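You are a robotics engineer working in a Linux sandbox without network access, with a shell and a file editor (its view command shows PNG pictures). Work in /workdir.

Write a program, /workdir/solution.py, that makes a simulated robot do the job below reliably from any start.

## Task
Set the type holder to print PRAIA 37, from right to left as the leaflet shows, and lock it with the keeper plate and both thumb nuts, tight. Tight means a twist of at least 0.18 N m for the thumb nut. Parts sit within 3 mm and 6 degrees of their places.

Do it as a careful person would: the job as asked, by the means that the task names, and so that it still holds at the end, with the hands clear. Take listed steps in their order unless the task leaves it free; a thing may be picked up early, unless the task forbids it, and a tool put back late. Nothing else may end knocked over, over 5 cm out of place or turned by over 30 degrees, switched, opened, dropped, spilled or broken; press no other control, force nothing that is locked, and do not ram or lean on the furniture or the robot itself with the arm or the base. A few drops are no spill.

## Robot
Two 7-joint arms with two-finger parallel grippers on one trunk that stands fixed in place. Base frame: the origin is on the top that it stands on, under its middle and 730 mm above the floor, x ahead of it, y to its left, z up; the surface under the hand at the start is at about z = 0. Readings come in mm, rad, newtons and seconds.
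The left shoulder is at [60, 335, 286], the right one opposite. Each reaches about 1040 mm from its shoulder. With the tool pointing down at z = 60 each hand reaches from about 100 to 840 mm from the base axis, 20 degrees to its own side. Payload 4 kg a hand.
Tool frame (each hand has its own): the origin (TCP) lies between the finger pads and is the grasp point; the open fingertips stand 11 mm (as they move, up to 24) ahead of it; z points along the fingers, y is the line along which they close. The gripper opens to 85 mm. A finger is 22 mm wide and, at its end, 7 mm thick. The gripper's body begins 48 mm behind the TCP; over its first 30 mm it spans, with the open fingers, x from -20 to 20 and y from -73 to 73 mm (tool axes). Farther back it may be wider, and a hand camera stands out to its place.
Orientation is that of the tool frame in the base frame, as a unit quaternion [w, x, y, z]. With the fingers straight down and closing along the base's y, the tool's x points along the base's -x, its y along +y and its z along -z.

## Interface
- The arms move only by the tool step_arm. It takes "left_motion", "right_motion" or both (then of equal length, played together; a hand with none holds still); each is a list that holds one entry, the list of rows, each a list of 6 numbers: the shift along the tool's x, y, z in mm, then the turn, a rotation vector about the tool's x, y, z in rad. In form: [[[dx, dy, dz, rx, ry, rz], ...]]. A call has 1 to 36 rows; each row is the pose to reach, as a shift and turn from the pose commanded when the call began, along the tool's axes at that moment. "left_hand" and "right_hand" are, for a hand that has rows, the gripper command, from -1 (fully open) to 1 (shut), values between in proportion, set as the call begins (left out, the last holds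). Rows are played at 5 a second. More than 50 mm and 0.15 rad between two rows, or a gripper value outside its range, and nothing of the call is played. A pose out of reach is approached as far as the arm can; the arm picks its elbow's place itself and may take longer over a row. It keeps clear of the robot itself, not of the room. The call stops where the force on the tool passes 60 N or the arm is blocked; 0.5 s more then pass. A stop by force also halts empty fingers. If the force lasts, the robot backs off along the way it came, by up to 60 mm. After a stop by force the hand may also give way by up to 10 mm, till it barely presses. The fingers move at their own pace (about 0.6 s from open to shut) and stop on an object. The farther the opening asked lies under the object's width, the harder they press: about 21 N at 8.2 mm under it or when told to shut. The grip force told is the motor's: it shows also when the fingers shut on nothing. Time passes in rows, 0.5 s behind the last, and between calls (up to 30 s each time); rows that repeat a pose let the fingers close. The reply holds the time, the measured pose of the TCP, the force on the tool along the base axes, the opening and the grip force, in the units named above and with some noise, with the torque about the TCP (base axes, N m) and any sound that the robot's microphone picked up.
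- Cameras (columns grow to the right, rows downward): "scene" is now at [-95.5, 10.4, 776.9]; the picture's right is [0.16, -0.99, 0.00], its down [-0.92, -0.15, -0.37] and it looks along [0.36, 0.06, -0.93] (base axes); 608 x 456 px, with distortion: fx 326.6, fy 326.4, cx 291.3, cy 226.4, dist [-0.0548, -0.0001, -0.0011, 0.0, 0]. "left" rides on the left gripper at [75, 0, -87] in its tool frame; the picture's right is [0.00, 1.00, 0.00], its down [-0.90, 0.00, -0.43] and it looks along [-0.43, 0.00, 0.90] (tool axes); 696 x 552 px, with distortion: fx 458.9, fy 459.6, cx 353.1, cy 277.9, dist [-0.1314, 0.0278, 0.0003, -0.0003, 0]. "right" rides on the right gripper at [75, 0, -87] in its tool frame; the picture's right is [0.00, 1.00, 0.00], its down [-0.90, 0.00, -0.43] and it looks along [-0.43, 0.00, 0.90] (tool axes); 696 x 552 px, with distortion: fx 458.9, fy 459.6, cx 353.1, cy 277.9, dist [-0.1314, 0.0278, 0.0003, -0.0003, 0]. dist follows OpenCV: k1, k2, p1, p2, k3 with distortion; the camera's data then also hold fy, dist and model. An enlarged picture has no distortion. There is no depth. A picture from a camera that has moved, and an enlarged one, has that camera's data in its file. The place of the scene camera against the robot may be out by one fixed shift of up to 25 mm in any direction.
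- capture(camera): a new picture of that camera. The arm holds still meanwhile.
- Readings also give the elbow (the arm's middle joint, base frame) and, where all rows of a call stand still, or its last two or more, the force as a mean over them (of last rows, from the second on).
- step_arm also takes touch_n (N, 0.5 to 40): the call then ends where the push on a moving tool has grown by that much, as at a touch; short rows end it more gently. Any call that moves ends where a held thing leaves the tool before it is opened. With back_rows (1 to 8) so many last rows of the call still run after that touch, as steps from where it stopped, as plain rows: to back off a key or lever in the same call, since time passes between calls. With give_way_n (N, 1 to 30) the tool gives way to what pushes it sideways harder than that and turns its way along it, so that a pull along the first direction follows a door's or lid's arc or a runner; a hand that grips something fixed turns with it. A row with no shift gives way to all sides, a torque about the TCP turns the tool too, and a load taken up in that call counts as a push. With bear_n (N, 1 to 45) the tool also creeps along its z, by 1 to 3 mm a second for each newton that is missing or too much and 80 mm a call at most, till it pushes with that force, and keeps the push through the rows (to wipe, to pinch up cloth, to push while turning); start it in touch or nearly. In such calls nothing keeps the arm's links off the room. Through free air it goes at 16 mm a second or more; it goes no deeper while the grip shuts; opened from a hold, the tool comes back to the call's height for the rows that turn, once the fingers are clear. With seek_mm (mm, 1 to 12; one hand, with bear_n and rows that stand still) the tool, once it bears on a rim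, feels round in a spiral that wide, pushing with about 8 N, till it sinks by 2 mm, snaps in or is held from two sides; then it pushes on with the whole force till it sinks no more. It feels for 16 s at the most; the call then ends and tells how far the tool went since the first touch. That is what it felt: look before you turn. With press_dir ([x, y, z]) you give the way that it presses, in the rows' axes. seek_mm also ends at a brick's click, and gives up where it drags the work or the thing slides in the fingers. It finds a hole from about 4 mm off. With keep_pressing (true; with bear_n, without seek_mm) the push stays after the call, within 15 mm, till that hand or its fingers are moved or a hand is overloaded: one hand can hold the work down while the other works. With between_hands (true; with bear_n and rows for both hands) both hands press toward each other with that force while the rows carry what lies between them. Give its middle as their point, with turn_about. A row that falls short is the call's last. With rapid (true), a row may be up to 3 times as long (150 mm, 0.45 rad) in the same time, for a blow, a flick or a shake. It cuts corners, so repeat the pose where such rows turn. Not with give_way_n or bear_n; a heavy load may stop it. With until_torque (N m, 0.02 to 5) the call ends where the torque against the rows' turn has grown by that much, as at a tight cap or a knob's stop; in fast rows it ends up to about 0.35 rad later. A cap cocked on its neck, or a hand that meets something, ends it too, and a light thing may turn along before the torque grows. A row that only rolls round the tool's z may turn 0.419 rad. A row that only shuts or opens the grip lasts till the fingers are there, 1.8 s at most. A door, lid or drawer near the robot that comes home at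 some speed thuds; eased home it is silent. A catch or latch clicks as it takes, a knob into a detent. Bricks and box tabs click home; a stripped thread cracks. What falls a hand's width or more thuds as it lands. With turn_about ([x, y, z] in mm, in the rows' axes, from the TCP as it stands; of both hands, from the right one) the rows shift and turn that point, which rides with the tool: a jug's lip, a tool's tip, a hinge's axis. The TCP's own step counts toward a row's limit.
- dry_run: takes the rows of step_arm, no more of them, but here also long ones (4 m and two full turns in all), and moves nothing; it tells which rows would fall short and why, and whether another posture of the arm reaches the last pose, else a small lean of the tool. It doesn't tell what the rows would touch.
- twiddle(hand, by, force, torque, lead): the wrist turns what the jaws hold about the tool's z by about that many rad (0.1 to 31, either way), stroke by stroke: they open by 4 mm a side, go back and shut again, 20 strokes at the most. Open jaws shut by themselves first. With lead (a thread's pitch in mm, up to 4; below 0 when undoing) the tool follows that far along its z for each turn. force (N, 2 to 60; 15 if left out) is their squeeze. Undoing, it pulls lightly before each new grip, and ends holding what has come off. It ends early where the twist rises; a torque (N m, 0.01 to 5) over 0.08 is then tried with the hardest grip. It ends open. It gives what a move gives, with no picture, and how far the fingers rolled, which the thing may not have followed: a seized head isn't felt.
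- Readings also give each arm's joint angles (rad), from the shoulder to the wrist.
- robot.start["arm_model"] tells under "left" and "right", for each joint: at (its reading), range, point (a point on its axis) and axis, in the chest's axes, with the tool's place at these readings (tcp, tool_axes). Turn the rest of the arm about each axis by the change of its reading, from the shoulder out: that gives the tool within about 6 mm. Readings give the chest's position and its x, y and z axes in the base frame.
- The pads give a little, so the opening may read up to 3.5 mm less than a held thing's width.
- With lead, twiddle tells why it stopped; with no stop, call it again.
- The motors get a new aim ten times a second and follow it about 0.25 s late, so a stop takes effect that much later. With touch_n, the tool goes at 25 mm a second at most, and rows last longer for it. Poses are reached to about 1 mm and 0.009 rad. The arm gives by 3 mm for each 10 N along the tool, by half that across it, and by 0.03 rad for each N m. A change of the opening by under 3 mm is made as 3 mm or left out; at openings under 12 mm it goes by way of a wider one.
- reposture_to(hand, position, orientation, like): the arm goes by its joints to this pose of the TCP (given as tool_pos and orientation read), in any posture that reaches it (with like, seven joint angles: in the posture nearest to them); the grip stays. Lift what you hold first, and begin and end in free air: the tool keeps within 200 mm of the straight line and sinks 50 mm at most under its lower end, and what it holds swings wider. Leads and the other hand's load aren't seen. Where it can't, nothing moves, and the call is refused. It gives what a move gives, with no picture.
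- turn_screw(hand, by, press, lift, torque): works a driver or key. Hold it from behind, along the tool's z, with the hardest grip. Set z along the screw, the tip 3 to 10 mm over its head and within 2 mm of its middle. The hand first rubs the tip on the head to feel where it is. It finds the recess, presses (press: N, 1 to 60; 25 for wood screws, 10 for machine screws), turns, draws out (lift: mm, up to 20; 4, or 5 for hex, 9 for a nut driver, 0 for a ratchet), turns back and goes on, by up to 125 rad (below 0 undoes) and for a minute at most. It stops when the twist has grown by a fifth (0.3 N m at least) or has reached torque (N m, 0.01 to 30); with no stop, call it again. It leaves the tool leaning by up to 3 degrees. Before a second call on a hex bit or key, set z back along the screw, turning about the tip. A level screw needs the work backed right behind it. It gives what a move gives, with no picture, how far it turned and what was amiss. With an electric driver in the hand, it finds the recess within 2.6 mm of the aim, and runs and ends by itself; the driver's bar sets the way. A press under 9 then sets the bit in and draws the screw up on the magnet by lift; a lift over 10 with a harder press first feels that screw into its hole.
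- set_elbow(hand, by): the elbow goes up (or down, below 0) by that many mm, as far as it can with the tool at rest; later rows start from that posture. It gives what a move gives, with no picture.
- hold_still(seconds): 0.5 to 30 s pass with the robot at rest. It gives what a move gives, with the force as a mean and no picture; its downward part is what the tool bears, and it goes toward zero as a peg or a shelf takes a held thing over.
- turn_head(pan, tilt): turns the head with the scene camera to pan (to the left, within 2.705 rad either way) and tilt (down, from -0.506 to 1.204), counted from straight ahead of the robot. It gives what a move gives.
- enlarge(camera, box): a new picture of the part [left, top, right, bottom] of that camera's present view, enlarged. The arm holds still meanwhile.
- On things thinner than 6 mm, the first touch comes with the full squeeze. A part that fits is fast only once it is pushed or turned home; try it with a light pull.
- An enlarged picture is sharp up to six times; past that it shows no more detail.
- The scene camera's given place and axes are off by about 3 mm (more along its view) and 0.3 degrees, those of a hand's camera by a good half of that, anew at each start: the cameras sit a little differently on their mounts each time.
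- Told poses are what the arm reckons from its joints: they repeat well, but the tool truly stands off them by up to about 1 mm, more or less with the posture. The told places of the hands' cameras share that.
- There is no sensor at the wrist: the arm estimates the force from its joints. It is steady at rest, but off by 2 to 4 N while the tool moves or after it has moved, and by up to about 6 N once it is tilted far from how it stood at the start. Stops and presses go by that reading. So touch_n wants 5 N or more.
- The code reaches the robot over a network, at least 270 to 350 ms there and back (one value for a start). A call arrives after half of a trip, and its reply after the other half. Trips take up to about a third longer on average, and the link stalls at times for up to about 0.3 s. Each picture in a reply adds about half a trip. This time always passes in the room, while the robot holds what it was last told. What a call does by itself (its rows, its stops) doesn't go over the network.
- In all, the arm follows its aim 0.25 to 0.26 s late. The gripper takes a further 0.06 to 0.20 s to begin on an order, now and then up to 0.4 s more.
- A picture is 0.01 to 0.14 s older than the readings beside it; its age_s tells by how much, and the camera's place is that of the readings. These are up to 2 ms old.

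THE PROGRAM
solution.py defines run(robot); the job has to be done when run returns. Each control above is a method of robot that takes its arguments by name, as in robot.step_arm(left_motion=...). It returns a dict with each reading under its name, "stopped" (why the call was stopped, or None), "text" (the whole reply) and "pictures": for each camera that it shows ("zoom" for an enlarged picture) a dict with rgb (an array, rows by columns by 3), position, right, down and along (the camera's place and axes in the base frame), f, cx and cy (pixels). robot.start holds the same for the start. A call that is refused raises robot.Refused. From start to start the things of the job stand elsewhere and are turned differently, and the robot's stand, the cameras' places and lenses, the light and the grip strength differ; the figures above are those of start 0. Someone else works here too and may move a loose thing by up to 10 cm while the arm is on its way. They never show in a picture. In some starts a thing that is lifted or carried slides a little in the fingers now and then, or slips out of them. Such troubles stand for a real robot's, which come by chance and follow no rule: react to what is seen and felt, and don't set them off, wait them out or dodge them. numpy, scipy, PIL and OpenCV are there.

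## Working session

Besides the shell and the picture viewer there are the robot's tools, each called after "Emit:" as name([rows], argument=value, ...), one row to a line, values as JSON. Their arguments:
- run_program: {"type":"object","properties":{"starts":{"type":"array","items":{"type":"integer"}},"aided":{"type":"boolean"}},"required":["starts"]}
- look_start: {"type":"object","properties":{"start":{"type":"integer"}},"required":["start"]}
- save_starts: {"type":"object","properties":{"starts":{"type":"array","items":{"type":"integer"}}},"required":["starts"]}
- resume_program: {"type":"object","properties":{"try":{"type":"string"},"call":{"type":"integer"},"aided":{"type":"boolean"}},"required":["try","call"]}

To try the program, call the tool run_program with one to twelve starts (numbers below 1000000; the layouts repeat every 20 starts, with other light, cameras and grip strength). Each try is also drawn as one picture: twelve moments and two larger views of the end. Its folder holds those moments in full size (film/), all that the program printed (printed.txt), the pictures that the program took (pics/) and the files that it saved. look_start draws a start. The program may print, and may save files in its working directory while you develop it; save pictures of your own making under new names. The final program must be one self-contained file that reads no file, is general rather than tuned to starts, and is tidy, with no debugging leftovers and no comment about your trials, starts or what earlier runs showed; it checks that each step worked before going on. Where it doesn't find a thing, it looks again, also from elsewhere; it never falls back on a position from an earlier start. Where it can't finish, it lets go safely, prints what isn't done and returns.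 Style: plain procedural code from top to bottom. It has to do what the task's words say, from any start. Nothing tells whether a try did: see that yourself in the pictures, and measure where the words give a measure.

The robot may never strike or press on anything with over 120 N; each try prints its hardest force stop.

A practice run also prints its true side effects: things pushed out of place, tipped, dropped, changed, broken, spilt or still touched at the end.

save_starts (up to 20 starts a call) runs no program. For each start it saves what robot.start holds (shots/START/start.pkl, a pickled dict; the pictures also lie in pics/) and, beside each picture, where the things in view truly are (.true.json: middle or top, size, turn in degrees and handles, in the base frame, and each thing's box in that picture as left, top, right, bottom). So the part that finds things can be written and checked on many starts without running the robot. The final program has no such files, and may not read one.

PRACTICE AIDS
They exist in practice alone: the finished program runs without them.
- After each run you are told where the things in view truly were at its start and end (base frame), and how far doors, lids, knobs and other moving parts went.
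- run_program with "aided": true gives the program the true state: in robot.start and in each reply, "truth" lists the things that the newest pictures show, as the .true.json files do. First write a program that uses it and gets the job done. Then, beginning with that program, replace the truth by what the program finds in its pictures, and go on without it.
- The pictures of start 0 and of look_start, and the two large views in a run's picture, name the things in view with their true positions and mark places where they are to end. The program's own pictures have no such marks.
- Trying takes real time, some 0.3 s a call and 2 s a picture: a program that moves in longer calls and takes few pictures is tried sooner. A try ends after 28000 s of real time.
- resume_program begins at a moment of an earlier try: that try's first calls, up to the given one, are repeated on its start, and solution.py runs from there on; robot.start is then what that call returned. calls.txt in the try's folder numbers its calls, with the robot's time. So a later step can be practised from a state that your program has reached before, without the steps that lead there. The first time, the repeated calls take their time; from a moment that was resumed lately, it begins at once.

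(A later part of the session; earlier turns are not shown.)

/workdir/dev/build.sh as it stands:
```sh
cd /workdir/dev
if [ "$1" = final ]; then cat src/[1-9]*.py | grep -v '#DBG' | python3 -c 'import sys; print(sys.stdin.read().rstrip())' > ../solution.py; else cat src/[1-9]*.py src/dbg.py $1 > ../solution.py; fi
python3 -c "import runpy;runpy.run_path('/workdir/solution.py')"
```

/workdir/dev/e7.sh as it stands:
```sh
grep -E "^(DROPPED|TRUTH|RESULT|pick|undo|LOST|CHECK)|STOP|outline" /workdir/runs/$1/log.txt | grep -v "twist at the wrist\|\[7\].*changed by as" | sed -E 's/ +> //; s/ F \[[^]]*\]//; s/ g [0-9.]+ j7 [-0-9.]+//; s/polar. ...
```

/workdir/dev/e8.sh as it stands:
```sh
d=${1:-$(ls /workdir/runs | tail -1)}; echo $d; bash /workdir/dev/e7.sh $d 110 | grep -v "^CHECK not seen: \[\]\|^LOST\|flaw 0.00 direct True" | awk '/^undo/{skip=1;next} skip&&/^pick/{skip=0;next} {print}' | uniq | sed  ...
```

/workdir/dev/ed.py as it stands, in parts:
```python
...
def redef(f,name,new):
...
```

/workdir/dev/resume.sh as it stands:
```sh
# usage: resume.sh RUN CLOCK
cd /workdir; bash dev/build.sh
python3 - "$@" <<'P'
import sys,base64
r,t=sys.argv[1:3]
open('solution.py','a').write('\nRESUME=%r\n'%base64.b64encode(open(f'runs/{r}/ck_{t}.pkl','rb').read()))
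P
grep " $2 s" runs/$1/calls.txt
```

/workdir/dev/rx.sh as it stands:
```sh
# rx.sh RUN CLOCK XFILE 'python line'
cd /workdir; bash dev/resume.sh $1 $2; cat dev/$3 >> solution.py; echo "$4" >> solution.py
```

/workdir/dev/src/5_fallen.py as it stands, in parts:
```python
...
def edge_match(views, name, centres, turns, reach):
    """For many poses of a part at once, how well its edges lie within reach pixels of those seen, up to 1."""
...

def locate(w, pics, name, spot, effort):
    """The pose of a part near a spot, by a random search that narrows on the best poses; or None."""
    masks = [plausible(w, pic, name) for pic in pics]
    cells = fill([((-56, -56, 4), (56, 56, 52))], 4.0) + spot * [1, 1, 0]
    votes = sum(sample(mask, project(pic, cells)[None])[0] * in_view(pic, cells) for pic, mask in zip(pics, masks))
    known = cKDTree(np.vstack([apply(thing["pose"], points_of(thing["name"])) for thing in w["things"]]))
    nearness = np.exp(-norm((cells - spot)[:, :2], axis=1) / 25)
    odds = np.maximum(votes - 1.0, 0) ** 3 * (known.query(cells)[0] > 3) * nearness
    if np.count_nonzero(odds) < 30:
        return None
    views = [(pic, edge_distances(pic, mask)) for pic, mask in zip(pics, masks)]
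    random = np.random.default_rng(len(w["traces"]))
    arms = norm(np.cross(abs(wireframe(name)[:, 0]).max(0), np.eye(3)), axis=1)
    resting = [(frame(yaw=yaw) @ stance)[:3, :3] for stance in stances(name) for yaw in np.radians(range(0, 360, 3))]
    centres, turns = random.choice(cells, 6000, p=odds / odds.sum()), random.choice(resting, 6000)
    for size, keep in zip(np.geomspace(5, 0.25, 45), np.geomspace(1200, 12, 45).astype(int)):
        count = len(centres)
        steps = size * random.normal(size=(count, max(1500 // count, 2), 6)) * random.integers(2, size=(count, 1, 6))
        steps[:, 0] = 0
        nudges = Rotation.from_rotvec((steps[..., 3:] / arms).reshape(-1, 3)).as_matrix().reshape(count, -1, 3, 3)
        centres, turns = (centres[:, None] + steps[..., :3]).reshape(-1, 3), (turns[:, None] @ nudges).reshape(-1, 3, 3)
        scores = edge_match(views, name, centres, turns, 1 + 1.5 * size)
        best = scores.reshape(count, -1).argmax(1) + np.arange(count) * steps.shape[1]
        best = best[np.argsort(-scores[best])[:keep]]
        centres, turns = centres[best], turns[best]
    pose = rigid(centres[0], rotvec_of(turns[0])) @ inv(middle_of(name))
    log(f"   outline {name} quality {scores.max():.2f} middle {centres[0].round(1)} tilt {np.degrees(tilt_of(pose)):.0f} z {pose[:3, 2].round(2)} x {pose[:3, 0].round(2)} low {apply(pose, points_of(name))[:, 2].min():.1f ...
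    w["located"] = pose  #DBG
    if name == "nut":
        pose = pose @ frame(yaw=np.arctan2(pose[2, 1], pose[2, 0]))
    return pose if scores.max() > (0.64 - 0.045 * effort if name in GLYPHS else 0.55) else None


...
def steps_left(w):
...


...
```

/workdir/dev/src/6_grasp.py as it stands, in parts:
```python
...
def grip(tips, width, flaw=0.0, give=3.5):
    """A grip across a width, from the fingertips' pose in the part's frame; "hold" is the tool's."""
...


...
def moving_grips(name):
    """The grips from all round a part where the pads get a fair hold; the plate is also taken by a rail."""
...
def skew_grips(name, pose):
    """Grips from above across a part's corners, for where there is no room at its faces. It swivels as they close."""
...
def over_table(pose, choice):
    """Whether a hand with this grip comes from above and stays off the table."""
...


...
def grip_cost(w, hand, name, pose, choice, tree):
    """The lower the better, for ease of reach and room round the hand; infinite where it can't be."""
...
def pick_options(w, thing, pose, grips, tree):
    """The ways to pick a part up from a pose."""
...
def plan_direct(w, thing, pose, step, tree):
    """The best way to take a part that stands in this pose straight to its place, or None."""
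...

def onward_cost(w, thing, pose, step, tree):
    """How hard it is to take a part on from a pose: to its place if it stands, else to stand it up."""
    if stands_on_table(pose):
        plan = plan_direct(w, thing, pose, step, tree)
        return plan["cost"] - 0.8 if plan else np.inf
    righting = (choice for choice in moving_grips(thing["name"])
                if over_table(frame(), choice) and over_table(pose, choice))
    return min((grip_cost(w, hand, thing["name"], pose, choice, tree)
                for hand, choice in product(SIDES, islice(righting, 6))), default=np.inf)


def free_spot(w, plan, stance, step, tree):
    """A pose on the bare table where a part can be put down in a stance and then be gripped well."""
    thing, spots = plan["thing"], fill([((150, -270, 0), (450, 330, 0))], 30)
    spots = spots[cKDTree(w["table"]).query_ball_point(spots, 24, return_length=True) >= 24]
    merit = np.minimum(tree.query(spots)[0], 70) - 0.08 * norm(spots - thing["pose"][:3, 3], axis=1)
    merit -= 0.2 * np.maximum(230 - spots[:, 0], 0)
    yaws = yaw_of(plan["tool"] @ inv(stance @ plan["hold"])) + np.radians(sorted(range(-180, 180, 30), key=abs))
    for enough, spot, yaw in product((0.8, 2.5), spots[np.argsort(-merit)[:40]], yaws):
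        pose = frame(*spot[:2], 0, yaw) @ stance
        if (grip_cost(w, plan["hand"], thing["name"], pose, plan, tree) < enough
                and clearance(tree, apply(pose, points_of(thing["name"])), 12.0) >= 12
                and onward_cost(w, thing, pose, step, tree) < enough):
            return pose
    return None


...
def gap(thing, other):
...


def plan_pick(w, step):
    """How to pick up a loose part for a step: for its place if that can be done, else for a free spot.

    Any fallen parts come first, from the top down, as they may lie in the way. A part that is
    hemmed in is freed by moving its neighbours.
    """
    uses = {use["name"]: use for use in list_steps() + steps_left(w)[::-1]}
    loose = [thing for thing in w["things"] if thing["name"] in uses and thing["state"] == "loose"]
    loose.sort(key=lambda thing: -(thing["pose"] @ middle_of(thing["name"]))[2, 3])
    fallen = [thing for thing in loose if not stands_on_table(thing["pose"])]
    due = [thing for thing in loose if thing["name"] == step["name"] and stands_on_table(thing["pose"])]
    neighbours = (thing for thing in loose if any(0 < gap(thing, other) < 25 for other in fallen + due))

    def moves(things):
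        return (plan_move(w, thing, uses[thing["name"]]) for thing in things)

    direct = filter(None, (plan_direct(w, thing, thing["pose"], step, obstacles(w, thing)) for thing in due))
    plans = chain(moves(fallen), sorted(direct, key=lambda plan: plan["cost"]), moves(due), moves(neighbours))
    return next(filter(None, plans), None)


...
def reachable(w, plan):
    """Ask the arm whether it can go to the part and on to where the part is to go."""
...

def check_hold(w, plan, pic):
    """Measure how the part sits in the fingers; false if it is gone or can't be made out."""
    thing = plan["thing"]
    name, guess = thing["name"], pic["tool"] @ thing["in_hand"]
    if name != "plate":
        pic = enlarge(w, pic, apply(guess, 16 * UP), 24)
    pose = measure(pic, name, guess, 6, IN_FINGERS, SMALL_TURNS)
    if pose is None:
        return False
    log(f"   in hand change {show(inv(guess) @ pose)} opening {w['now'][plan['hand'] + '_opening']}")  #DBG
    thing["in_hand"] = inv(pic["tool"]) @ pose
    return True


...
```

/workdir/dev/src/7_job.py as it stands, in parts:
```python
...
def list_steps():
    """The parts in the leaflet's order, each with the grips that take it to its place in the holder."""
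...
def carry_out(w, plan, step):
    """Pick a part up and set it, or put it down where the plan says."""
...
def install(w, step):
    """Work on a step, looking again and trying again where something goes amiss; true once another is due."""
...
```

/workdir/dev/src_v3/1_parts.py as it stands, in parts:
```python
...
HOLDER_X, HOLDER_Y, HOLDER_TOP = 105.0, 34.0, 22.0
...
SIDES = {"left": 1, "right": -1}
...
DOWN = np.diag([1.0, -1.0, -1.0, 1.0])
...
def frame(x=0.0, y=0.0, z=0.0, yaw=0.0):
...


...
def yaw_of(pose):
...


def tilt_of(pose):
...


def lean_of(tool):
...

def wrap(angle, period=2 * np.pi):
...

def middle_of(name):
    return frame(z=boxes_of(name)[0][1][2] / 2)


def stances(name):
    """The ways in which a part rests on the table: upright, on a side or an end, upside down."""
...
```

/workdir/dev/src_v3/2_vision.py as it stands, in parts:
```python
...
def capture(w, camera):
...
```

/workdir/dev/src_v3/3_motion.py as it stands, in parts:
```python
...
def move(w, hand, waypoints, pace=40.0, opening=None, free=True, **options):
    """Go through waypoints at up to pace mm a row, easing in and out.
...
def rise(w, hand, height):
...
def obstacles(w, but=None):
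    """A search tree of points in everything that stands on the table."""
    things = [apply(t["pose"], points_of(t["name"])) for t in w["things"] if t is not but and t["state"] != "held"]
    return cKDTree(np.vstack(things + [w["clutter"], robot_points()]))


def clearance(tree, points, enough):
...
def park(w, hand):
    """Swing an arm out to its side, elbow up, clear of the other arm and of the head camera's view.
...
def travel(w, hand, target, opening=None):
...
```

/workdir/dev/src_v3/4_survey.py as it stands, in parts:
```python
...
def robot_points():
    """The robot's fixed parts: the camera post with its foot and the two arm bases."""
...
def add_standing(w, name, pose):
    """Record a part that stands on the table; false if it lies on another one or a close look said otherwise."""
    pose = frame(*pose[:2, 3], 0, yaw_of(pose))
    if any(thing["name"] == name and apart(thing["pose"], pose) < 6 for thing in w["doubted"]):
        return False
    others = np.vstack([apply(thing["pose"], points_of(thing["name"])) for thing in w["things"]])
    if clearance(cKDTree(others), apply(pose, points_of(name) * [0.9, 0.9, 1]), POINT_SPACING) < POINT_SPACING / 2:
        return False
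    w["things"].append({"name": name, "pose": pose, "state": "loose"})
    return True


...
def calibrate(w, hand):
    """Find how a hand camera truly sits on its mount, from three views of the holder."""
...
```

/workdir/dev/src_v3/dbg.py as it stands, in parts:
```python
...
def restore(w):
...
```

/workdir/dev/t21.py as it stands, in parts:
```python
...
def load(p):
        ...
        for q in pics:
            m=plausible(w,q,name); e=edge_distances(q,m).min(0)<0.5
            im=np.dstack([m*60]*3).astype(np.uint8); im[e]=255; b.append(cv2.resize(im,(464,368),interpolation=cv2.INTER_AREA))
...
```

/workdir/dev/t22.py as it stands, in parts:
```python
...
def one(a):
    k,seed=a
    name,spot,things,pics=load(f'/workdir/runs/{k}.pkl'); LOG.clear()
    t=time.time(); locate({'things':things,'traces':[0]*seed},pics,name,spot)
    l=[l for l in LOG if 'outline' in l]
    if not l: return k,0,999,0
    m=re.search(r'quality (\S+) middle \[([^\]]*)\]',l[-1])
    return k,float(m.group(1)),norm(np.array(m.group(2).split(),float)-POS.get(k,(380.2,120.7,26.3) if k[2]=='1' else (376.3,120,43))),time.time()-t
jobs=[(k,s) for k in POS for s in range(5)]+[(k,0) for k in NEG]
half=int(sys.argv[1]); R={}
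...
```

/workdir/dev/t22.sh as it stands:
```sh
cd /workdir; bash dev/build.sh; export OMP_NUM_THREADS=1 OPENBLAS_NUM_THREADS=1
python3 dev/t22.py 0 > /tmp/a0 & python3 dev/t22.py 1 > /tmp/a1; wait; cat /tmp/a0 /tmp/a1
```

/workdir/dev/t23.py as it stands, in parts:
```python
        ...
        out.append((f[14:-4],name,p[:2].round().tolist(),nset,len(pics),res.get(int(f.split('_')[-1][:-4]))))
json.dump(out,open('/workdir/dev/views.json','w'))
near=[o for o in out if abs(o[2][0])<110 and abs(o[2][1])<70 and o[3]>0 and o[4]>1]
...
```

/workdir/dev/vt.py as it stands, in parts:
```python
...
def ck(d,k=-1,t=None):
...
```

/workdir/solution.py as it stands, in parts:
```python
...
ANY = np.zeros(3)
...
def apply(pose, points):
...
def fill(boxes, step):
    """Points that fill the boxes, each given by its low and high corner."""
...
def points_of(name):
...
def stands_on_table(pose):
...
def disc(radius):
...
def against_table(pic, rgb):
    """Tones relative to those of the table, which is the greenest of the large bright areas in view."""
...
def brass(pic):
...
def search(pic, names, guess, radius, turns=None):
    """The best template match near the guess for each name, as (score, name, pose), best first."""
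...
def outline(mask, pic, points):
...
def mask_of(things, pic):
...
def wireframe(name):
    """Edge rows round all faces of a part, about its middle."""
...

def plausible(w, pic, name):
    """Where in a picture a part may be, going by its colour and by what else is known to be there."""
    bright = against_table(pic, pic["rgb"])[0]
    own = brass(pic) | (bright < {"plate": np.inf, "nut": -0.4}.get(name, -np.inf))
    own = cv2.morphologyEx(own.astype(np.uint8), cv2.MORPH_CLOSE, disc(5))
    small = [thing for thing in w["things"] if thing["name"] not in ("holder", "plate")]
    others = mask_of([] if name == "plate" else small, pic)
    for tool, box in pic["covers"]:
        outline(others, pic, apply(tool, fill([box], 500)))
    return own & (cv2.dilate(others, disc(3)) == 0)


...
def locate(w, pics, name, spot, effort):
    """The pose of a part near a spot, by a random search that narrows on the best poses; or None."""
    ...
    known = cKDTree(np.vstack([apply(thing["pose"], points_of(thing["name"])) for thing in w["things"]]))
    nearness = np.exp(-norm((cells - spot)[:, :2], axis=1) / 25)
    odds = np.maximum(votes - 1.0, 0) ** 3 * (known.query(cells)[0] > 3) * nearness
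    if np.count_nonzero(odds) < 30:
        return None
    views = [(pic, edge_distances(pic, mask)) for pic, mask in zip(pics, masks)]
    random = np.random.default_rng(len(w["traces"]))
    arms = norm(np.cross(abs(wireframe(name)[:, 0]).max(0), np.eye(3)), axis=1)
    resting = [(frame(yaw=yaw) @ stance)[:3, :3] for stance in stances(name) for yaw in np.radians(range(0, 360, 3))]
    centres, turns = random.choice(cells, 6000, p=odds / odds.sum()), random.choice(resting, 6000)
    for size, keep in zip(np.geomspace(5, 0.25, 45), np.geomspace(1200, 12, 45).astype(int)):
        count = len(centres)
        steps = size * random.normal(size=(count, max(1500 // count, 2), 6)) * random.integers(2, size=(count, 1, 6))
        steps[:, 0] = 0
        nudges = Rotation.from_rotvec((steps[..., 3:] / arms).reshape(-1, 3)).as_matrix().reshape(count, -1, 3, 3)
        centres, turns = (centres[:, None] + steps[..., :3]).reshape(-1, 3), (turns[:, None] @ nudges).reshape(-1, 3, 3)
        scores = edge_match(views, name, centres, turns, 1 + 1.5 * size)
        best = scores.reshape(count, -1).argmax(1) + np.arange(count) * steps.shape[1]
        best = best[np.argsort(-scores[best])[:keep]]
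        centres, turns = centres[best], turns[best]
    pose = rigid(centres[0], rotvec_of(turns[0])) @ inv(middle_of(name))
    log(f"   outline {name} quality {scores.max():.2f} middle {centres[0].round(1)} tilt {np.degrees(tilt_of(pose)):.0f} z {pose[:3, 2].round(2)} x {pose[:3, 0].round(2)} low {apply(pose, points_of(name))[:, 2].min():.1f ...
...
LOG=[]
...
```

```bash
cd /workdir; cp solution.py /tmp/sol_masked.py; python3 - <<'P'
import sys
sys.path.insert(0,'/workdir/dev'); from ed import *
redef('5_','plausible','''def plausible(w, pic, name):
    """Where in a picture a part may be, going by its colour and by what else is known to stand on the table."""
    bright = against_table(pic, pic["rgb"])[0]
    own = brass(pic) | (bright < {"plate": np.inf, "nut": -0.4}.get(name, -np.inf))
    own = cv2.morphologyEx(own.astype(np.uint8), cv2.MORPH_CLOSE, disc(5))
    others = mask_of([thing for thing in small_parts(w) if name != "plate" and stands_on_table(thing["pose"])], pic)
    for tool, box in pic["covers"]:
        outline(others, pic, apply(tool, fill([box], 500)))
    return own & (cv2.dilate(others, disc(3)) == 0)
''')
sub('5_','def plausible(w, pic, name):','''def small_parts(w):
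    return [thing for thing in w["things"] if thing["name"] not in ("holder", "plate")]


def plausible(w, pic, name):''')
sub('5_','''    resting = [''','''    taken = cKDTree(np.vstack([ANY] + [apply(thing["pose"], points_of(thing["name"])) for thing in small_parts(w)]))
    core = np.vstack([ANY, 0.6 * wireframe(name)[::12, 0]]) * (name != "plate")
    resting = [''')
sub('5_','''        best = scores.reshape(count, -1)''','''        inner = centres[:, None] + np.einsum("nij,mj->nmi", turns, core)
        scores -= (name != "plate") * np.mean(taken.query(inner, distance_upper_bound=1.8)[0] < 1.8, 1)
        best = scores.reshape(count, -1)''')
P
bash dev/build.sh; cat > dev/t24.py <<'P'
import sys,re,os,time
__name__='x'
exec(open('/workdir/dev/t21.py').read())
T3=(383,94,51.5); A2=(379.3,135.5,29.6); I1=(379.4,116.3,27.7)
POS={'038/3034':T3,'038/3051':T3,'038/3280':T3,'038/3378':T3,'035/1005':(363.3,104,37.7),'035/1027':A2,'035/1578':A2,'035/1382':I1,'035/1600':I1,'035/1316':(355.5,75.2,31),'037/581':(377,162.5,26.4),'038/1515':(359.2,44,35),'038/2375':(326.3,81.2,9.3),'038/2756':(377.8,171.8,30.2),'029_start212/979':(375,102,39),'026_start16/563':(385,-62,42),'026_start48/847':(390,-139,44)}
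NEG=['036/1624','037/906','038/1230','038/1772','021_start16/276','021_start16/414','027_start209/1258','027_start209/1334','027_start209/1356','027_start209/1334:A','027_start209/1356:I','038/2375:I','037/286:I']
def one(k,seed):
    key,_,other=k.partition(':'); r,v=key.split('/')
    name,spot,things,pics=load(f"/workdir/runs/{r if '_' in r else r+'_start237'}/views_{v}.pkl"); LOG.clear()
    if other and name!='nut':
        w={'things':things,'traces':[]}; locate(w,pics,name,spot,0); things.append(dict(name=name,pose=w['located'],state='loose')); LOG.clear()
    t=time.time(); locate({'things':things,'traces':[0]*seed},pics,other or name,spot,0)
    l=[l for l in LOG if 'outline' in l]
    if not l: return 0,999,0
    m=re.search(r'quality (\S+) middle \[([^\]]*)\]',l[-1])
    return float(m.group(1)),norm(np.array(m.group(2).split(),float)-POS.get(k,spot)),time.time()-t
half=int(sys.argv[1])
for k in list(POS)[half::2]: print(k,*[f'{q:.2f}/{e:.1f}' for q,e,t in (one(k,s) for s in range(3))])
print('neg',*[f'{k}={q:.2f}' for k,(q,e,t) in ((k,one(k,0)) for k in NEG[half::2])])
P
cat > dev/t24.sh <<'P'
export OMP_NUM_THREADS=1 OPENBLAS_NUM_THREADS=1
cd /tmp; python3 /workdir/dev/t24.py 0 > /tmp/o0 2>&1 & python3 /workdir/dev/t24.py 1 > /tmp/o1 2>&1; wait; cat /tmp/o0 /tmp/o1 | sort
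P
time bash dev/t24.sh
```

```text
026_start16/563 0.72/0.7 0.72/0.7 0.72/0.7
026_start48/847 0.75/0.4 0.75/0.5 0.75/0.3
029_start212/979 0.75/0.4 0.75/0.5 0.76/0.1
035/1005 0.69/0.3 0.71/0.1 0.71/0.2
035/1027 0.61/0.4 0.63/0.3 0.63/0.1
035/1316 0.80/0.4 0.80/0.2 0.80/0.2
035/1382 0.71/0.1 0.71/0.1 0.71/0.2
035/1578 0.69/0.1 0.69/0.2 0.68/0.4
035/1600 0.67/0.6 0.67/0.3 0.68/0.6
037/581 0.77/0.1 0.76/0.2 0.76/0.2
038/1515 0.71/0.3 0.71/0.2 0.71/0.2
038/2375 0.75/0.1 0.76/0.0 0.75/0.1
038/2756 0.85/0.0 0.84/0.2 0.84/0.0
038/3034 0.76/0.9 0.75/0.8 0.76/0.9
038/3051 0.68/0.8 0.69/0.8 0.68/0.9
038/3280 0.75/0.8 0.75/0.7 0.75/0.5
038/3378 0.71/1.3 0.71/1.4 0.71/1.2
neg 036/1624=0.42 038/1230=0.00 021_start16/276=0.42 027_start209/1258=0.35 027_start209/1356=0.44 027_start209/1356:I=0.43 037/286:I=0.39
neg 037/906=0.43 038/1772=0.47 021_start16/414=0.49 027_start209/1334=0.42 027_start209/1334:A=0.45 038/2375:I=0.48
real	2m19.965s
user	4m3.110s
sys	0m18.977s
```

```bash
cd /workdir; python3 - <<'P'
import json,sys
out=json.load(open('dev/views.json'))
print(sorted((o[5][0],o[1],o[0].replace('start','').replace('views_',''),[round(v) for v in o[5][1]]) for o in out if o[5] and 0.47<o[5][0]<0.68 and o[1]!='plate' and o[0][:3] not in('035','036')))
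sys.path.insert(0,'/workdir/dev'); from ed import *
redef('5_','small_parts','''def look_alikes(w, name):
    """The parts on the map that could be mistaken for the one that is sought."""
    return [thing for thing in w["things"] if name != "plate" and thing["name"] not in ("holder", "plate")]
''')
sub('5_','''[thing for thing in small_parts(w) if name != "plate" and stands_on_table(thing["pose"])]''','''[thing for thing in look_alikes(w, name) if stands_on_table(thing["pose"])]''')
sub('5_','''    taken = cKDTree(np.vstack([ANY] + [apply(thing["pose"], points_of(thing["name"])) for thing in small_parts(w)]))
    core = np.vstack([ANY, 0.6 * wireframe(name)[::12, 0]]) * (name != "plate")
''','''    taken = cKDTree(points_in(look_alikes(w, name)))
''')
sub('5_','''        scores = edge_match(views, name, centres, turns, 1 + 1.5 * size)
        inner = centres[:, None] + np.einsum("nij,mj->nmi", turns, core)
        scores -= (name != "plate") * np.mean(taken.query(inner, distance_upper_bound=1.8)[0] < 1.8, 1)
''','''        scores = edge_match(views, name, centres, turns, 1 + 1.5 * size) - overlap(taken, name, centres, turns)
''')
sub('5_','''    known = cKDTree(np.vstack([apply(thing["pose"], points_of(thing["name"])) for thing in w["things"]]))
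''','''    known = cKDTree(points_in(w["things"]))
''')
sub('5_','''def locate(''','''def overlap(taken, name, centres, turns):
    """For many poses of a part at once, the share of its core that lies in space that is taken."""
    core = np.vstack([ANY, 0.6 * wireframe(name)[::12, 0]])
    distances = taken.query(centres[:, None] + np.einsum("nij,mj->nmi", turns, core), distance_upper_bound=1.8)[0]
    return np.isfinite(distances).mean(1)


def locate(''')
sub('1_','''def middle_of(name):''','''def points_in(things):
    return np.vstack([np.empty((0, 3))] + [apply(thing["pose"], points_of(thing["name"])) for thing in things])


def middle_of(name):''')
sub('3_','''    things = [apply(t["pose"], points_of(t["name"])) for t in w["things"] if t is not but and t["state"] != "held"]
    return cKDTree(np.vstack(things + [w["clutter"], robot_points()]))''','''    things = [thing for thing in w["things"] if thing is not but and thing["state"] != "held"]
    return cKDTree(np.vstack([points_in(things), w["clutter"], robot_points()]))''')
sub('4_','''    others = np.vstack([apply(thing["pose"], points_of(thing["name"])) for thing in w["things"]])
    if clearance(cKDTree(others), apply''','''    others = cKDTree(points_in(w["things"]))
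    if clearance(others, apply''')
redef('6_','gap','''def adjoin(thing, other):
    return thing is not other and clearance(cKDTree(points_in([thing])), points_in([other]), 25.0) < 25
''')
sub('6_','any(0 < gap(thing, other) < 25 for other in fallen + due)','any(adjoin(thing, other) for other in fallen + due)')
P
```

```text
[(0.48, 'P', '031_227/115', [237, -376, 19]), (0.49, 'P', '031_227/238', [236, -378, 17]), (0.52, 'P', '031_227/188', [237, -383, 18]), (0.63, 'nut', '027_209/1417', [236, -36, 13]), (0.63, 'nut', '027_209/652', [236, -36, 13]), (0.67, 'nut', '026_16/563', [385, -62, 42])]
```

```bash
cd /workdir; python3 - <<'P'
import sys
sys.path.insert(0,'/workdir/dev'); from ed import *
sub('5_','0.64 - 0.045 * effort','0.6 - 0.03 * effort')
P
bash dev/build.sh; sed -i "s/pics,name,spot)$/pics,name,spot,0)/; s/range(5)/range(2)/" dev/t22.py; bash dev/t22.sh; cat dev/vt.py | head -30
```

```text
034_start237/views_969 0.81/0.3 0.81/0.3
034_start237/views_753 0.73/0.0 0.72/0.3
031_start237/views_521 0.73/0.2 0.72/0.1
neg ['0.29/102.2', '0.17/344.3', '0.20/724.5', '0.38/10.3', '0.29/46.1', '0.55/3.2', '0.26/427.9'] 2.1 s
034_start237/views_536 0.81/0.4 0.82/0.2
031_start237/views_410 0.70/0.1 0.71/0.1
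031_start237/views_900 0.74/0.2 0.73/0.2
neg ['0.36/183.5', '0.23/464.7', '0.66/1.0', '0.34/45.5', '0.22/124.2', '0.39/58.1', '0.23/545.3'] 2.9 s
import glob,json,pickle,time
exec(''.join(open(f).read() for f in sorted(glob.glob('/workdir/dev/src/[1-9]*.py'))))
exec(open('/workdir/dev/src/dbg.py').read())
def loadraw(f):
    p=json.load(open(f+'.json'))
    p={k:(np.array(v) if isinstance(v,list) else v) for k,v in p.items()}
    p['rgb']=cv2.imread(f+'.png')[:,:,::-1].copy();return p
def mk(raw,corr=np.eye(4)): return picture({'correction':{'scene':corr}},'scene',raw)
def draw(pic,name,pose,im=None):
    if im is None: im=pic['rgb'][:,:,::-1].astype(np.uint8).copy()
    for u in project(pic,apply(pose,visible_edges(pic,name,edges_of(name),pose,())[:,:3])): cv2.circle(im,tuple(int(x*16) for x in u),16,(255,0,0),-1,cv2.LINE_AA,4)
    return im
NM={'letter p slug':'P','letter r slug':'R','letter a slug':'A','letter i slug':'I','figure three slug':'3','figure seven slug':'7','figure four slug':'4','letter l slug':'L','thumb nut':'nut','keeper plate':'plate','type holder':'holder'}
def truth(s):
    out=[]
    for t in json.load(open(f'/workdir/shots/{s%20}/pics/000_scene.true.json'))['things']:
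        if t['name'] in NM:
            T=frame(*t['centre'][:2],0,np.radians(t['yaw']))
            out.append((NM[t['name']],T@frame(y=-45.5) if 'holder' in t['name'] else T))
    return out
MOUNT=rigid((75,0,-87),rotvec_of(np.c_[[0,1,0],[-0.9,0,-0.43],[-0.43,0,0.9]]))
def mkh(f,corr=np.zeros(6),opening=20):
    pic=mk(loadraw(f),rigid(corr[:3],corr[3:6]))
    pic['tool']=pic['told']@inv(MOUNT)
    pic['covers']=[(pic['tool'],b) for b in finger_boxes(opening)+[((-20,-75,-140),(20,75,-32))]]
    return pic

def ck(d,k=-1,t=None):
    import zlib
    fs=sorted(glob.glob(f'/workdir/runs/{d}/ck_*.pkl'),key=lambda f:float(f.split('ck_')[1][:-4]))
```

```bash
cd /workdir; sed -n 30,40p dev/vt.py; cat > dev/t25.py <<'P'
import sys
exec(open('/workdir/dev/vt.py').read())
def log(*a): pass
half=int(sys.argv[1]); rng=np.random.default_rng(half); res=Counter(); T0=time.time()
while time.time()-T0<500:
    s=rng.choice([230,231,232,234,235,236,238,239]); d=f'031_start{s}'
    n=len(glob.glob(f'/workdir/runs/{d}/ck_*')); w=ck(d,int(rng.integers(3,n)))
    if not steps_left(w): continue
    step=steps_left(w)[0]; name=step['name']
    ths=[t for t in w['things'] if t['name']==name and t['state']=='loose']
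    if name=='plate' or not ths: continue
    th=ths[0]; tree=obstacles(w,th); H=w['holder']['pose']; w['failures']=[]
    for _ in range(300):
        a=rng.random(); p=th['pose'][:2,3]*a+(1-a)*H[:2,3]+rng.normal(0,45,2)
        st=stances(name); k=rng.choice(6,p=[.2,.2,.2,.15,.15,.1] if name!='nut' else [.45,.025,.025,.025,.025,.45])
        q=apply(inv(H),[*p,0]); z=(HOLDER_TOP+(8 if name=='nut' and abs(q[1])<21 else 0)) if abs(q[0])<103 and abs(q[1])<32 else 0
        pose=frame(*p,z,rng.uniform(-np.pi,np.pi))@st[k]; P=apply(pose,points_of(name))
        c=clearance(tree,P[P[:,2]>z+3],30)
        if 1.5<c<10: break
    else: continue
    th['pose']=pose; t=time.time(); plan=plan_pick(w,step); t=time.time()-t
    kind='NONE' if plan is None else 'neighbour' if plan['thing'] is not th and plan['place'] is None else 'other' if plan['thing'] is not th else 'skew' if plan['width']-plan['narrowest']>4 else 'ok'
    res[kind]+=1
    if kind!='ok' or t>15: print(kind,s,name,'stance',k,'base',p.round(),'holder',q[:2].round(),z,f'{t:.0f}s')
print(res)
P
export OMP_NUM_THREADS=1 OPENBLAS_NUM_THREADS=1; cd /tmp; python3 /workdir/dev/t25.py 0 > /tmp/o0 2>&1 & python3 /workdir/dev/t25.py 1 > /tmp/o1 2>&1; wait; cat /tmp/o0 /tmp/o1 | sort | head -70
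```

```text
    fs=sorted(glob.glob(f'/workdir/runs/{d}/ck_*.pkl'),key=lambda f:float(f.split('ck_')[1][:-4]))
    f=fs[k] if t is None else [f for f in fs if float(f.split('ck_')[1][:-4])<=t][-1]
    w=pickle.loads(zlib.decompress(open(f,'rb').read())); w['head_view']['rgb']=w['head_view']['rgb'].astype(np.float32); return w
Still running in the background as job /tmp/bash_jobs.1000/c1b27880b1f8 (pid 3255).
```

```bash
ps aux | grep t25 | head -3 | cut -c1-150; cat /tmp/o0 /tmp/o1 | sort | head -70; free -m | head -2; which py-spy
```

```text
agent     3487  0.0  0.0   4320  2672 ?        S    00:48   0:00 grep t25
Counter({'ok': 25, 'other': 2, 'NONE': 2})
NONE 231 nut stance 5 base [ 269. -101.] holder [114. -54.] 0 667s
NONE 239 I stance 2 base [413.  96.] holder [31. 39.] 0 6s
other 236 nut stance 5 base [432.  -4.] holder [30. 52.] 0 6s
other 239 A stance 0 base [321.  64.] holder [ 56. -56.] 0 0s
               total        used        free      shared  buff/cache   available
Mem:            3984         415        3498          13         298        3569which: no py-spy in (/usr/local/sbin:/usr/local/bin:/usr/sbin:/usr/bin:/sbin:/bin)
```

```bash
kill -- -$(cat /tmp/bash_jobs.1000/c1b27880b1f8/pid); cd /workdir; python3 - <<'P'
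import sys
sys.path.insert(0,'/workdir/dev'); from ed import *
redef('6_','onward_cost','''def righting_grips(name, stance):
    """A few grips with which a part in this stance can be turned nearer to upright."""
    better = [other for other in stances(name) if tilt_of(other) < tilt_of(stance) - 1]
    return list(islice((choice for choice in moving_grips(name) if better and over_table(stance, choice)
                        and any(over_table(other, choice) for other in better)), 6))


def onward_cost(w, thing, pose, step, righting, tree):
    """How hard it is to take a part on from a pose: to its place if it stands, else to stand it up."""
    if stands_on_table(pose):
        plan = plan_direct(w, thing, pose, step, tree)
        return plan["cost"] - 0.8 if plan else np.inf
    return min((grip_cost(w, hand, thing["name"], pose, choice, tree) for hand, choice in product(SIDES, righting)),
               default=np.inf)
''')
sub('6_','''    for enough, spot, yaw in product(''','''    righting = righting_grips(thing["name"], stance)
    for enough, spot, yaw in product(''')
sub('6_','onward_cost(w, thing, pose, step, tree) < enough','onward_cost(w, thing, pose, step, righting, tree) < enough')
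P
sed -i 's/T0<500/T0<420/; s/f.{t:.0f}s.)$/f"{t:.0f}s",flush=True)/' dev/t25.py
export OMP_NUM_THREADS=1 OPENBLAS_NUM_THREADS=1; cd /tmp; timeout 560 python3 /workdir/dev/t25.py 0 > /tmp/o0 2>&1 & timeout 560 python3 /workdir/dev/t25.py 1 > /tmp/o1 2>&1; wait; cat /tmp/o0 /tmp/o1 | sort | head -70
```

```text
Counter({'ok': 61, 'other': 4, 'skew': 1})
Counter({'ok': 66, 'other': 7, 'NONE': 1, 'skew': 1})
NONE 239 I stance 2 base [413.  96.] holder [31. 39.] 0 5s
ok 232 P stance 5 base [396.  11.] holder [ 3. 31.] 22.0 16s
ok 236 I stance 3 base [362.  12.] holder [  9. -18.] 22.0 16s
ok 239 R stance 3 base [369. 104.] holder [19. -4.] 22.0 15s
other 231 nut stance 0 base [ 292. -114.] holder [126. -29.] 0 1s
other 231 nut stance 0 base [274.  -6.] holder [ 19. -50.] 0 1s
other 234 nut stance 0 base [516.  -9.] holder [146. 140.] 0 1s
other 235 nut stance 0 base [ 281. -166.] holder [193. -42.] 0 1s
other 235 nut stance 0 base [ 284. -166.] holder [193. -39.] 0 1s
other 236 A stance 0 base [342. 144.] holder [-124.  -29.] 0 0s
other 236 nut stance 0 base [437. -88.] holder [114.  51.] 0 1s
other 236 nut stance 0 base [440. -92.] holder [120.  53.] 0 1s
other 236 nut stance 5 base [432.  -4.] holder [30. 52.] 0 5s
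other 239 A stance 0 base [321.  64.] holder [ 56. -56.] 0 0s
other 239 nut stance 0 base [403.   0.] holder [126.  21.] 0 1s
skew 230 nut stance 5 base [379. -58.] holder [122.   2.] 0 3s
skew 238 nut stance 5 base [330.  84.] holder [-14. -50.] 0 4s
```

```bash
cd /workdir; cat > dev/t26.py <<'P'
import sys
exec(open('/workdir/dev/vt.py').read())
def log(*a): pass
rng=np.random.default_rng(int(sys.argv[1])); res=Counter(); T0=time.time()
w=ck('031_start239',6); H=w['holder']['pose']; w['failures']=[]
w['things']=[t for t in w['things'] if t['state']=='set']; tree=obstacles(w)
while time.time()-T0<200:
    name=rng.choice(['I','A','nut']); st=stances(name); k=rng.choice(6,p=[.1,.25,.25,.15,.15,.1] if name!='nut' else [.5,0,0,0,0,.5])
    pose=H@frame(rng.uniform(-45,45),rng.uniform(35,70),0,rng.uniform(-3.14,3.14))@st[k]; P=apply(pose,points_of(name))
    if not 1.5<clearance(tree,P,30)<6: continue
    th=dict(name=name,pose=pose,state='loose')
    if pick_options(w,th,pose,moving_grips(name),tree): res['ok']+=1; continue
    g=skew_grips(name,pose)
    if pick_options(w,th,pose,g,tree): res['skew']+=1; continue
    if pick_options(w,th,pose,[{**c,'opening':c['opening']-4} for c in g],tree): res['narrow']+=1; continue
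    res['none '+name]+=1
print(res)
P
export OMP_NUM_THREADS=1 OPENBLAS_NUM_THREADS=1; cd /tmp; timeout 560 python3 /workdir/dev/t26.py 0 > /tmp/o0 2>&1 & timeout 560 python3 /workdir/dev/t26.py 1 > /tmp/o1 2>&1; wait; cat /tmp/o0 /tmp/o1 | sort | head -70
```

```text
Counter({'ok': 11, 'none nut': 9, 'none A': 4, 'none I': 2, 'skew': 1})
Counter({'ok': 17, 'none nut': 5, 'none I': 4, 'none A': 2})
```

```bash
cd /workdir; python3 - <<'P'
import sys
sys.path.insert(0,'/workdir/dev'); from ed import *
sub('6_','def adjoin(thing, other):','''def plan_drag(w, thing):
    """A way to draw a small part out of a corner, along the table, with the shut fingertips on its top; or None."""
    pose, points, tree = thing["pose"], points_in([thing]), obstacles(w, thing)
    if thing["name"] == "plate" or points[:, 2].min() > 3:
        return None
    top = *(pose @ middle_of(thing["name"]))[:2, 3], points[:, 2].max()
    headings = np.radians(range(0, 360, 15))
    touches = [{**grip(inv(pose) @ frame(*top, heading) @ DOWN, 0), "opening": 0} for heading in headings]
    pull = max((30 * frame(yaw=heading)[:3, 0] for heading in headings),
               key=lambda pull: np.prod([clearance(tree, points + share * pull, 25.0) for share in (0.2, 0.5, 1)]))
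    plan = min(pick_options(w, thing, pose, touches, tree), key=lambda plan: plan["cost"], default=None)
    return plan and {**plan, "place": None, "pull": pull, "end": frame(*pull) @ plan["tool"]}


def adjoin(thing, other):''')
sub('6_','''    plans = chain(moves(fallen), sorted(direct, key=lambda plan: plan["cost"]), moves(due), moves(neighbours))
''','''    plans = chain(moves(fallen), sorted(direct, key=lambda plan: plan["cost"]), moves(due), moves(neighbours),
                  (plan_drag(w, thing) for thing in fallen + due))
''')
sub('6_','hemmed in is freed by moving its neighbours.','hemmed in is freed by moving its neighbours, or else drawn out.')
sub('6_','def check_hold(w, plan, pic):','''def drag(w, plan):
    """Bear lightly on a part and draw it along the table; it then has to be looked for anew."""
    hand, tool = plan["hand"], plan["tool"]
    log(f"pick-drag {plan['thing']['name']} {hand} cost {plan['cost']:.2f} pull {plan['pull'].round()}")  #DBG
    if travel(w, hand, frame(z=45) @ tool, 0):
        if move(w, hand, [frame(z=3) @ tool], 5, touch_n=8):
            move(w, hand, [frame(z=-9) @ tool], 1.5, free=False, touch_n=7)
            move(w, hand, [frame(*plan["pull"]) @ w["aim"][hand]], 3, free=False, touch_n=20)
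        rise(w, hand, 45)
    w["failures"].append((hand, tool, 2))
    w["mapped"] = False


def check_hold(w, plan, pic):''')
P
cat > dev/x9.py <<'P'

def tr(w,name):
    r=w['robot'].capture(camera='scene'); H=inv(w['holder']['pose'])
    key={'nut':'thumb nut','plate':'keeper plate','3':'three','7':'seven'}.get(name,f'letter {name.lower()} ')
    return [(apply(H,t['centre']).round(0).tolist(),round(np.degrees(wrap(np.radians(t['yaw'])-yaw_of(w['holder']['pose'])))),t['tilt']) for t in (r['truth']['things'] if isinstance(r['truth'],dict) else r['truth']) if key in t['name']]
_stock=take_stock
def take_stock(w,hp):
    for h in SIDES: park(w,h)
    log('TRUTH',tr(w,steps_left(w)[0]['name']))
    return _stock(w,hp)
def run(robot):
    w = restore({"robot": robot, "now": dict(robot.start),'checked':False}); out=[]
    for k,stance,side,deep in CASES:
        step=list_steps()[k]; name=step['name']
        while len(steps_left(w))>10-k and install(w,steps_left(w)[0]): pass
        th=[t for t in w['things'] if t['name']==name and t['state']=='loose'][0]; H=w['holder']['pose']; tree=obstacles(w,th)
        st=stances(name)[stance]; st=frame(*-(st@middle_of(name))[:2,3])@st
        opts=sorted((p for p in pick_options(w,th,th['pose'],moving_grips(name),tree) if over_table(st,p)),key=lambda p:p['cost']+2*lean_of(st@p['hold'])**2)[:12]
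        ways=[(p['cost']+grip_cost(w,p['hand'],name,s,p,tree),i,p,s) for i,(p,s) in enumerate(product(opts,[H@frame(side*50,75,0,y) for y in np.radians(range(0,360,90))]))]
        for _,_,p,s in sorted(ways):
            plan={**p,'place':None,'spot':s,'end':s@p['hold']}
            if plan['hand'] not in w['calibrated']: calibrate(w,plan['hand'])
            if reachable(w,plan): break
        log('undo'); carry_out(w,plan,step); th['pose']=s
        P=apply(inv(H),points_in([th])); plan=plan_drag(w,th)
        plan['pull']=H[:3,:3]@[-side*(abs(P[:,0]).min()-9-deep),-(P[:,1].min()-36.5),0]
        drag(w,plan); w['failures'].clear()
        for _ in range(3):
            if len(steps_left(w))<10-k or not install(w,steps_left(w)[0]): break
        ok=len(steps_left(w))==9-k; out.append((name,ok)); log('RESULT',out[-1])
        if not ok: break
    print(out)
    for hand in SIDES: park(w, hand)
P
bash dev/rx.sh 031_start237 181.1 x9.py 'CASES=[(2,0,1,3),(3,1,-1,3),(4,3,1,3),(5,2,1,3),(8,0,-1,3),(9,0,1,4)]'
```

```text
93 181.1 s step_arm
```

Emit:
resume_program(try="031_start237", call=93, aided=true)

```text
start 237: the program ran to its end; ended at 1453 s after 529 calls; force stops 0; side effects: none; picture: runs/039_start237/film.png
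truly, at the start (base frame, mm): type holder middle [425.0, 122.0, 23.0], turned -88.0 degrees; letter p slug middle [338.0, 362.0, 12.0], turned 20.0 degrees; letter r slug middle [130.0, 89.0, 12.0], turned 82.0 degrees; letter a slug middle [205.0, 245.0, 12.0], turned -146.0 degrees; letter i slug middle [448.0, -36.0, 12.0], turned -130.0 degrees; letter a slug middle [278.0, 243.0, 12.0], turned 158.0 degrees; figure three slug middle [189.0, 129.0, 12.0], turned -139.0 degrees; figure seven slug middle [198.0, 85.0, 12.0], turned -83.0 degrees; keeper plate middle [294.0, 112.0, 4.0], turned -87.0 degrees; thumb nut middle [363.0, -38.0, 8.0], turned -150.0 degrees; thumb nut middle [436.0, -117.0, 8.0], turned 100.0 degrees; foil die leaflet middle [634.0, 316.0, 133.0], turned -90.0 degrees; figure four slug middle [400.0, 265.0, 12.0], turned -90.0 degrees; heel tip middle [360.0, -318.0, 135.0], turned -90.0 degrees; heel lift middle [360.0, -318.0, 126.0], turned -90.0 degrees; heel trim middle [360.0, -318.0, 118.0], turned -90.0 degrees
truly, at the end (base frame, mm): type holder middle [425.0, 122.0, 23.0], turned -88.0 degrees; letter p slug middle [382.0, 67.0, 26.0], turned -88.0 degrees; letter r slug middle [381.0, 83.0, 26.0], turned -88.0 degrees; letter a slug middle [379.0, 132.0, 26.0], turned -88.0 degrees; letter i slug middle [380.0, 115.0, 26.0], turned 92.0 degrees; letter a slug middle [380.0, 100.0, 26.0], turned -88.0 degrees; figure three slug middle [378.0, 158.0, 26.0], turned -88.0 degrees; figure seven slug middle [377.0, 173.0, 26.0], turned -88.0 degrees; keeper plate middle [380.0, 120.0, 26.0], turned -88.0 degrees; thumb nut middle [376.0, 204.0, 38.0], turned 156.0 degrees; thumb nut middle [383.0, 37.0, 38.0], turned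 118.0 degrees; scrap tray middle [320.0, -645.0, 15.0], turned -90.0 degrees; lasted sandal middle [360.0, -408.0, 74.0], turned -90.0 degrees
[('A', True), ('I', True), ('A', True), ('3', True), ('nut', True), ('nut', True)]
```

```bash
cd /workdir; bash dev/e8.sh 039_start237 400 | cut -c1-110 | grep -v "quality 0.[34]\|^CHECK" | head -70; grep -A5 "pick-drag" runs/039_start237/log.txt | sed -E 's/ +> //; s/ o [0-9].* e [0-9]+//; s/the force on the tool changed.*/TOUCH/; s/, /,/g' | tail -13 | cut -c1-120
```

```text
039_start237
pick-drag A left cost 0.50 pull [-31.  24.   0.]
TRUTH [([50.0,75.0,12.0],-89,0),([-127.0,-96.0,12.0],-114,0)]
RESULT ('A',True)
pick-drag I left cost 0.50 pull [-24. -33.   0.]
TRUTH [([-49.0,75.0,12.0],179,0)]
RESULT ('I',True)
pick-drag A left cost 0.50 pull [-31.  24.   0.]
TRUTH [([50.0,75.0,12.0],-90,0),([20.0,-1.0,26.0],0,0)]
RESULT ('A',True)
pick-drag 3 left cost 0.00 pull [-32.  23.   0.]
TRUTH [([-17.0,-190.0,12.0],-51,0)]
RESULT ('3',True)
t767.0 r n4 [] at [294.2,111.9,54.4] err [-0.2,0.5,0.4] o 14.0 e 575 STOP LEFT
TRUTH [([3.0,-85.0,4.0],1,0)]
pick-drag nut left cost 0.00 pull [-24. -26.   0.]
TRUTH [([-47.0,74.0,8.0],-54,0),([240.0,46.0,8.0],-172,0)]
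RESULT ('nut',True)
pick-drag nut right cost 0.00 pull [-26.  23.   0.]
TRUTH [([48.0,73.0,8.0],-54,0),([84.0,-0.0,38.0],-154,0)]
RESULT ('nut',True)
pick-drag nut left cost 0.00 pull [-24. -26.   0.]
t863.2 l n6 [1.0] at [452.3,173.4,85.4] err [-0.0,-0.3,-0.0] F [1.0,3.0,-0.5]  
t866.3 l n11 [8] at [452.3,173.6,43.4] err [-0.0,-0.1,-0.0] F [-0.5,0.1,0.0]  
t868.6 l n10 [7] at [452.7,173.6,39.8] err [0.4,-0.1,8.4] F [0.9,1.1,0.4] STOP TOUCH
t872.2 l n14 [20] at [428.7,148.2,39.5] err [0.4,0.2,-0.3] F [0.0,-0.3,0.5]  
t874.0 l n5 [] at [427.9,148.5,85.2] err [-0.4,0.5,0.4] F [0.2,2.6,-0.7]  
--
pick-drag nut right cost 0.00 pull [-26.  23.   0.]
t1162.9 r n10 [1.0] at [456.7,73.3,85.3] err [-0.0,0.4,-0.1] F [1.2,1.1,-2.9]  
t1166.0 r n11 [8] at [456.9,72.9,43.0] err [0.2,-0.0,-0.4] F [1.7,0.4,-1.4]  
t1168.5 r n10 [7] at [457.2,73.0,39.1] err [0.5,0.1,7.7] F [0.7,0.6,-1.3] STOP TOUCH
t1172.2 r n14 [20] at [430.5,95.1,38.7] err [-0.2,-0.4,-0.4] F [0.5,1.0,-1.8]  
t1174.1 r n5 [] at [430.9,95.2,83.9] err [0.2,-0.3,-0.2] F [0.5,0.2,-2.1]  
```

```bash
cd /workdir; python3 - <<'P'
import sys
sys.path.insert(0,'/workdir/dev'); from ed import *
sub('6_','''            move(w, hand, [frame(*plan["pull"]) @ w["aim"][hand]], 3, free=False, touch_n=20)
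''','''            pressed = frame(z=-2.2) @ w["aim"][hand]
            move(w, hand, [pressed, frame(*plan["pull"]) @ pressed], 3, free=False, touch_n=20)
''')
P
sed -i 's/H@frame(side\*50,75,0,y) for/H@frame(side*50,75,0,y)@st for/' dev/x9.py
bash dev/rx.sh 031_start237 181.1 x9.py 'CASES=[(2,0,1,3),(3,1,-1,3),(4,3,1,3),(6,2,1,3),(8,0,-1,3),(9,0,1,4)]'
```

```text
93 181.1 s step_arm
```

Emit:
resume_program(try="031_start237", call=93, aided=true)

```text
start 237: the program ran to its end; ended at 3052 s after 1340 calls; force stops 0; side effects: none; picture: runs/040_start237/film.png
truly, at the start (base frame, mm): type holder middle [425.0, 122.0, 23.0], turned -88.0 degrees; letter p slug middle [338.0, 362.0, 12.0], turned 20.0 degrees; letter r slug middle [130.0, 89.0, 12.0], turned 82.0 degrees; letter a slug middle [205.0, 245.0, 12.0], turned -146.0 degrees; letter i slug middle [448.0, -36.0, 12.0], turned -130.0 degrees; letter a slug middle [278.0, 243.0, 12.0], turned 158.0 degrees; figure three slug middle [189.0, 129.0, 12.0], turned -139.0 degrees; figure seven slug middle [198.0, 85.0, 12.0], turned -83.0 degrees; keeper plate middle [294.0, 112.0, 4.0], turned -87.0 degrees; thumb nut middle [363.0, -38.0, 8.0], turned -150.0 degrees; thumb nut middle [436.0, -117.0, 8.0], turned 100.0 degrees; foil die leaflet middle [634.0, 316.0, 133.0], turned -90.0 degrees; figure four slug middle [400.0, 265.0, 12.0], turned -90.0 degrees; heel tip middle [360.0, -318.0, 135.0], turned -90.0 degrees; heel lift middle [360.0, -318.0, 126.0], turned -90.0 degrees; heel trim middle [360.0, -318.0, 118.0], turned -90.0 degrees
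truly, at the end (base frame, mm): type holder middle [425.0, 122.0, 23.0], turned -88.0 degrees; letter p slug middle [382.0, 67.0, 26.0], turned -87.0 degrees; letter r slug middle [382.0, 83.0, 26.0], turned -87.0 degrees; letter a slug middle [430.0, 94.0, 12.0], turned -177.0 degrees; letter i slug middle [428.0, 146.0, 6.0], turned 92.0 degrees; letter a slug middle [380.0, 100.0, 26.0], turned -87.0 degrees; figure three slug middle [189.0, 129.0, 12.0], turned -139.0 degrees; figure seven slug middle [198.0, 85.0, 12.0], turned -83.0 degrees; keeper plate middle [294.0, 112.0, 4.0], turned -87.0 degrees; thumb nut middle [363.0, -38.0, 8.0], turned -150.0 degrees; thumb nut middle [436.0, -117.0, 8.0], turned 100.0 degrees; scrap tray middle [320.0, -645.0, 15.0], turned -90.0 degrees; lasted sandal middle [360.0, -408.0, 74.0], turned -90.0 degrees
[('A', True), ('I', False)]
```

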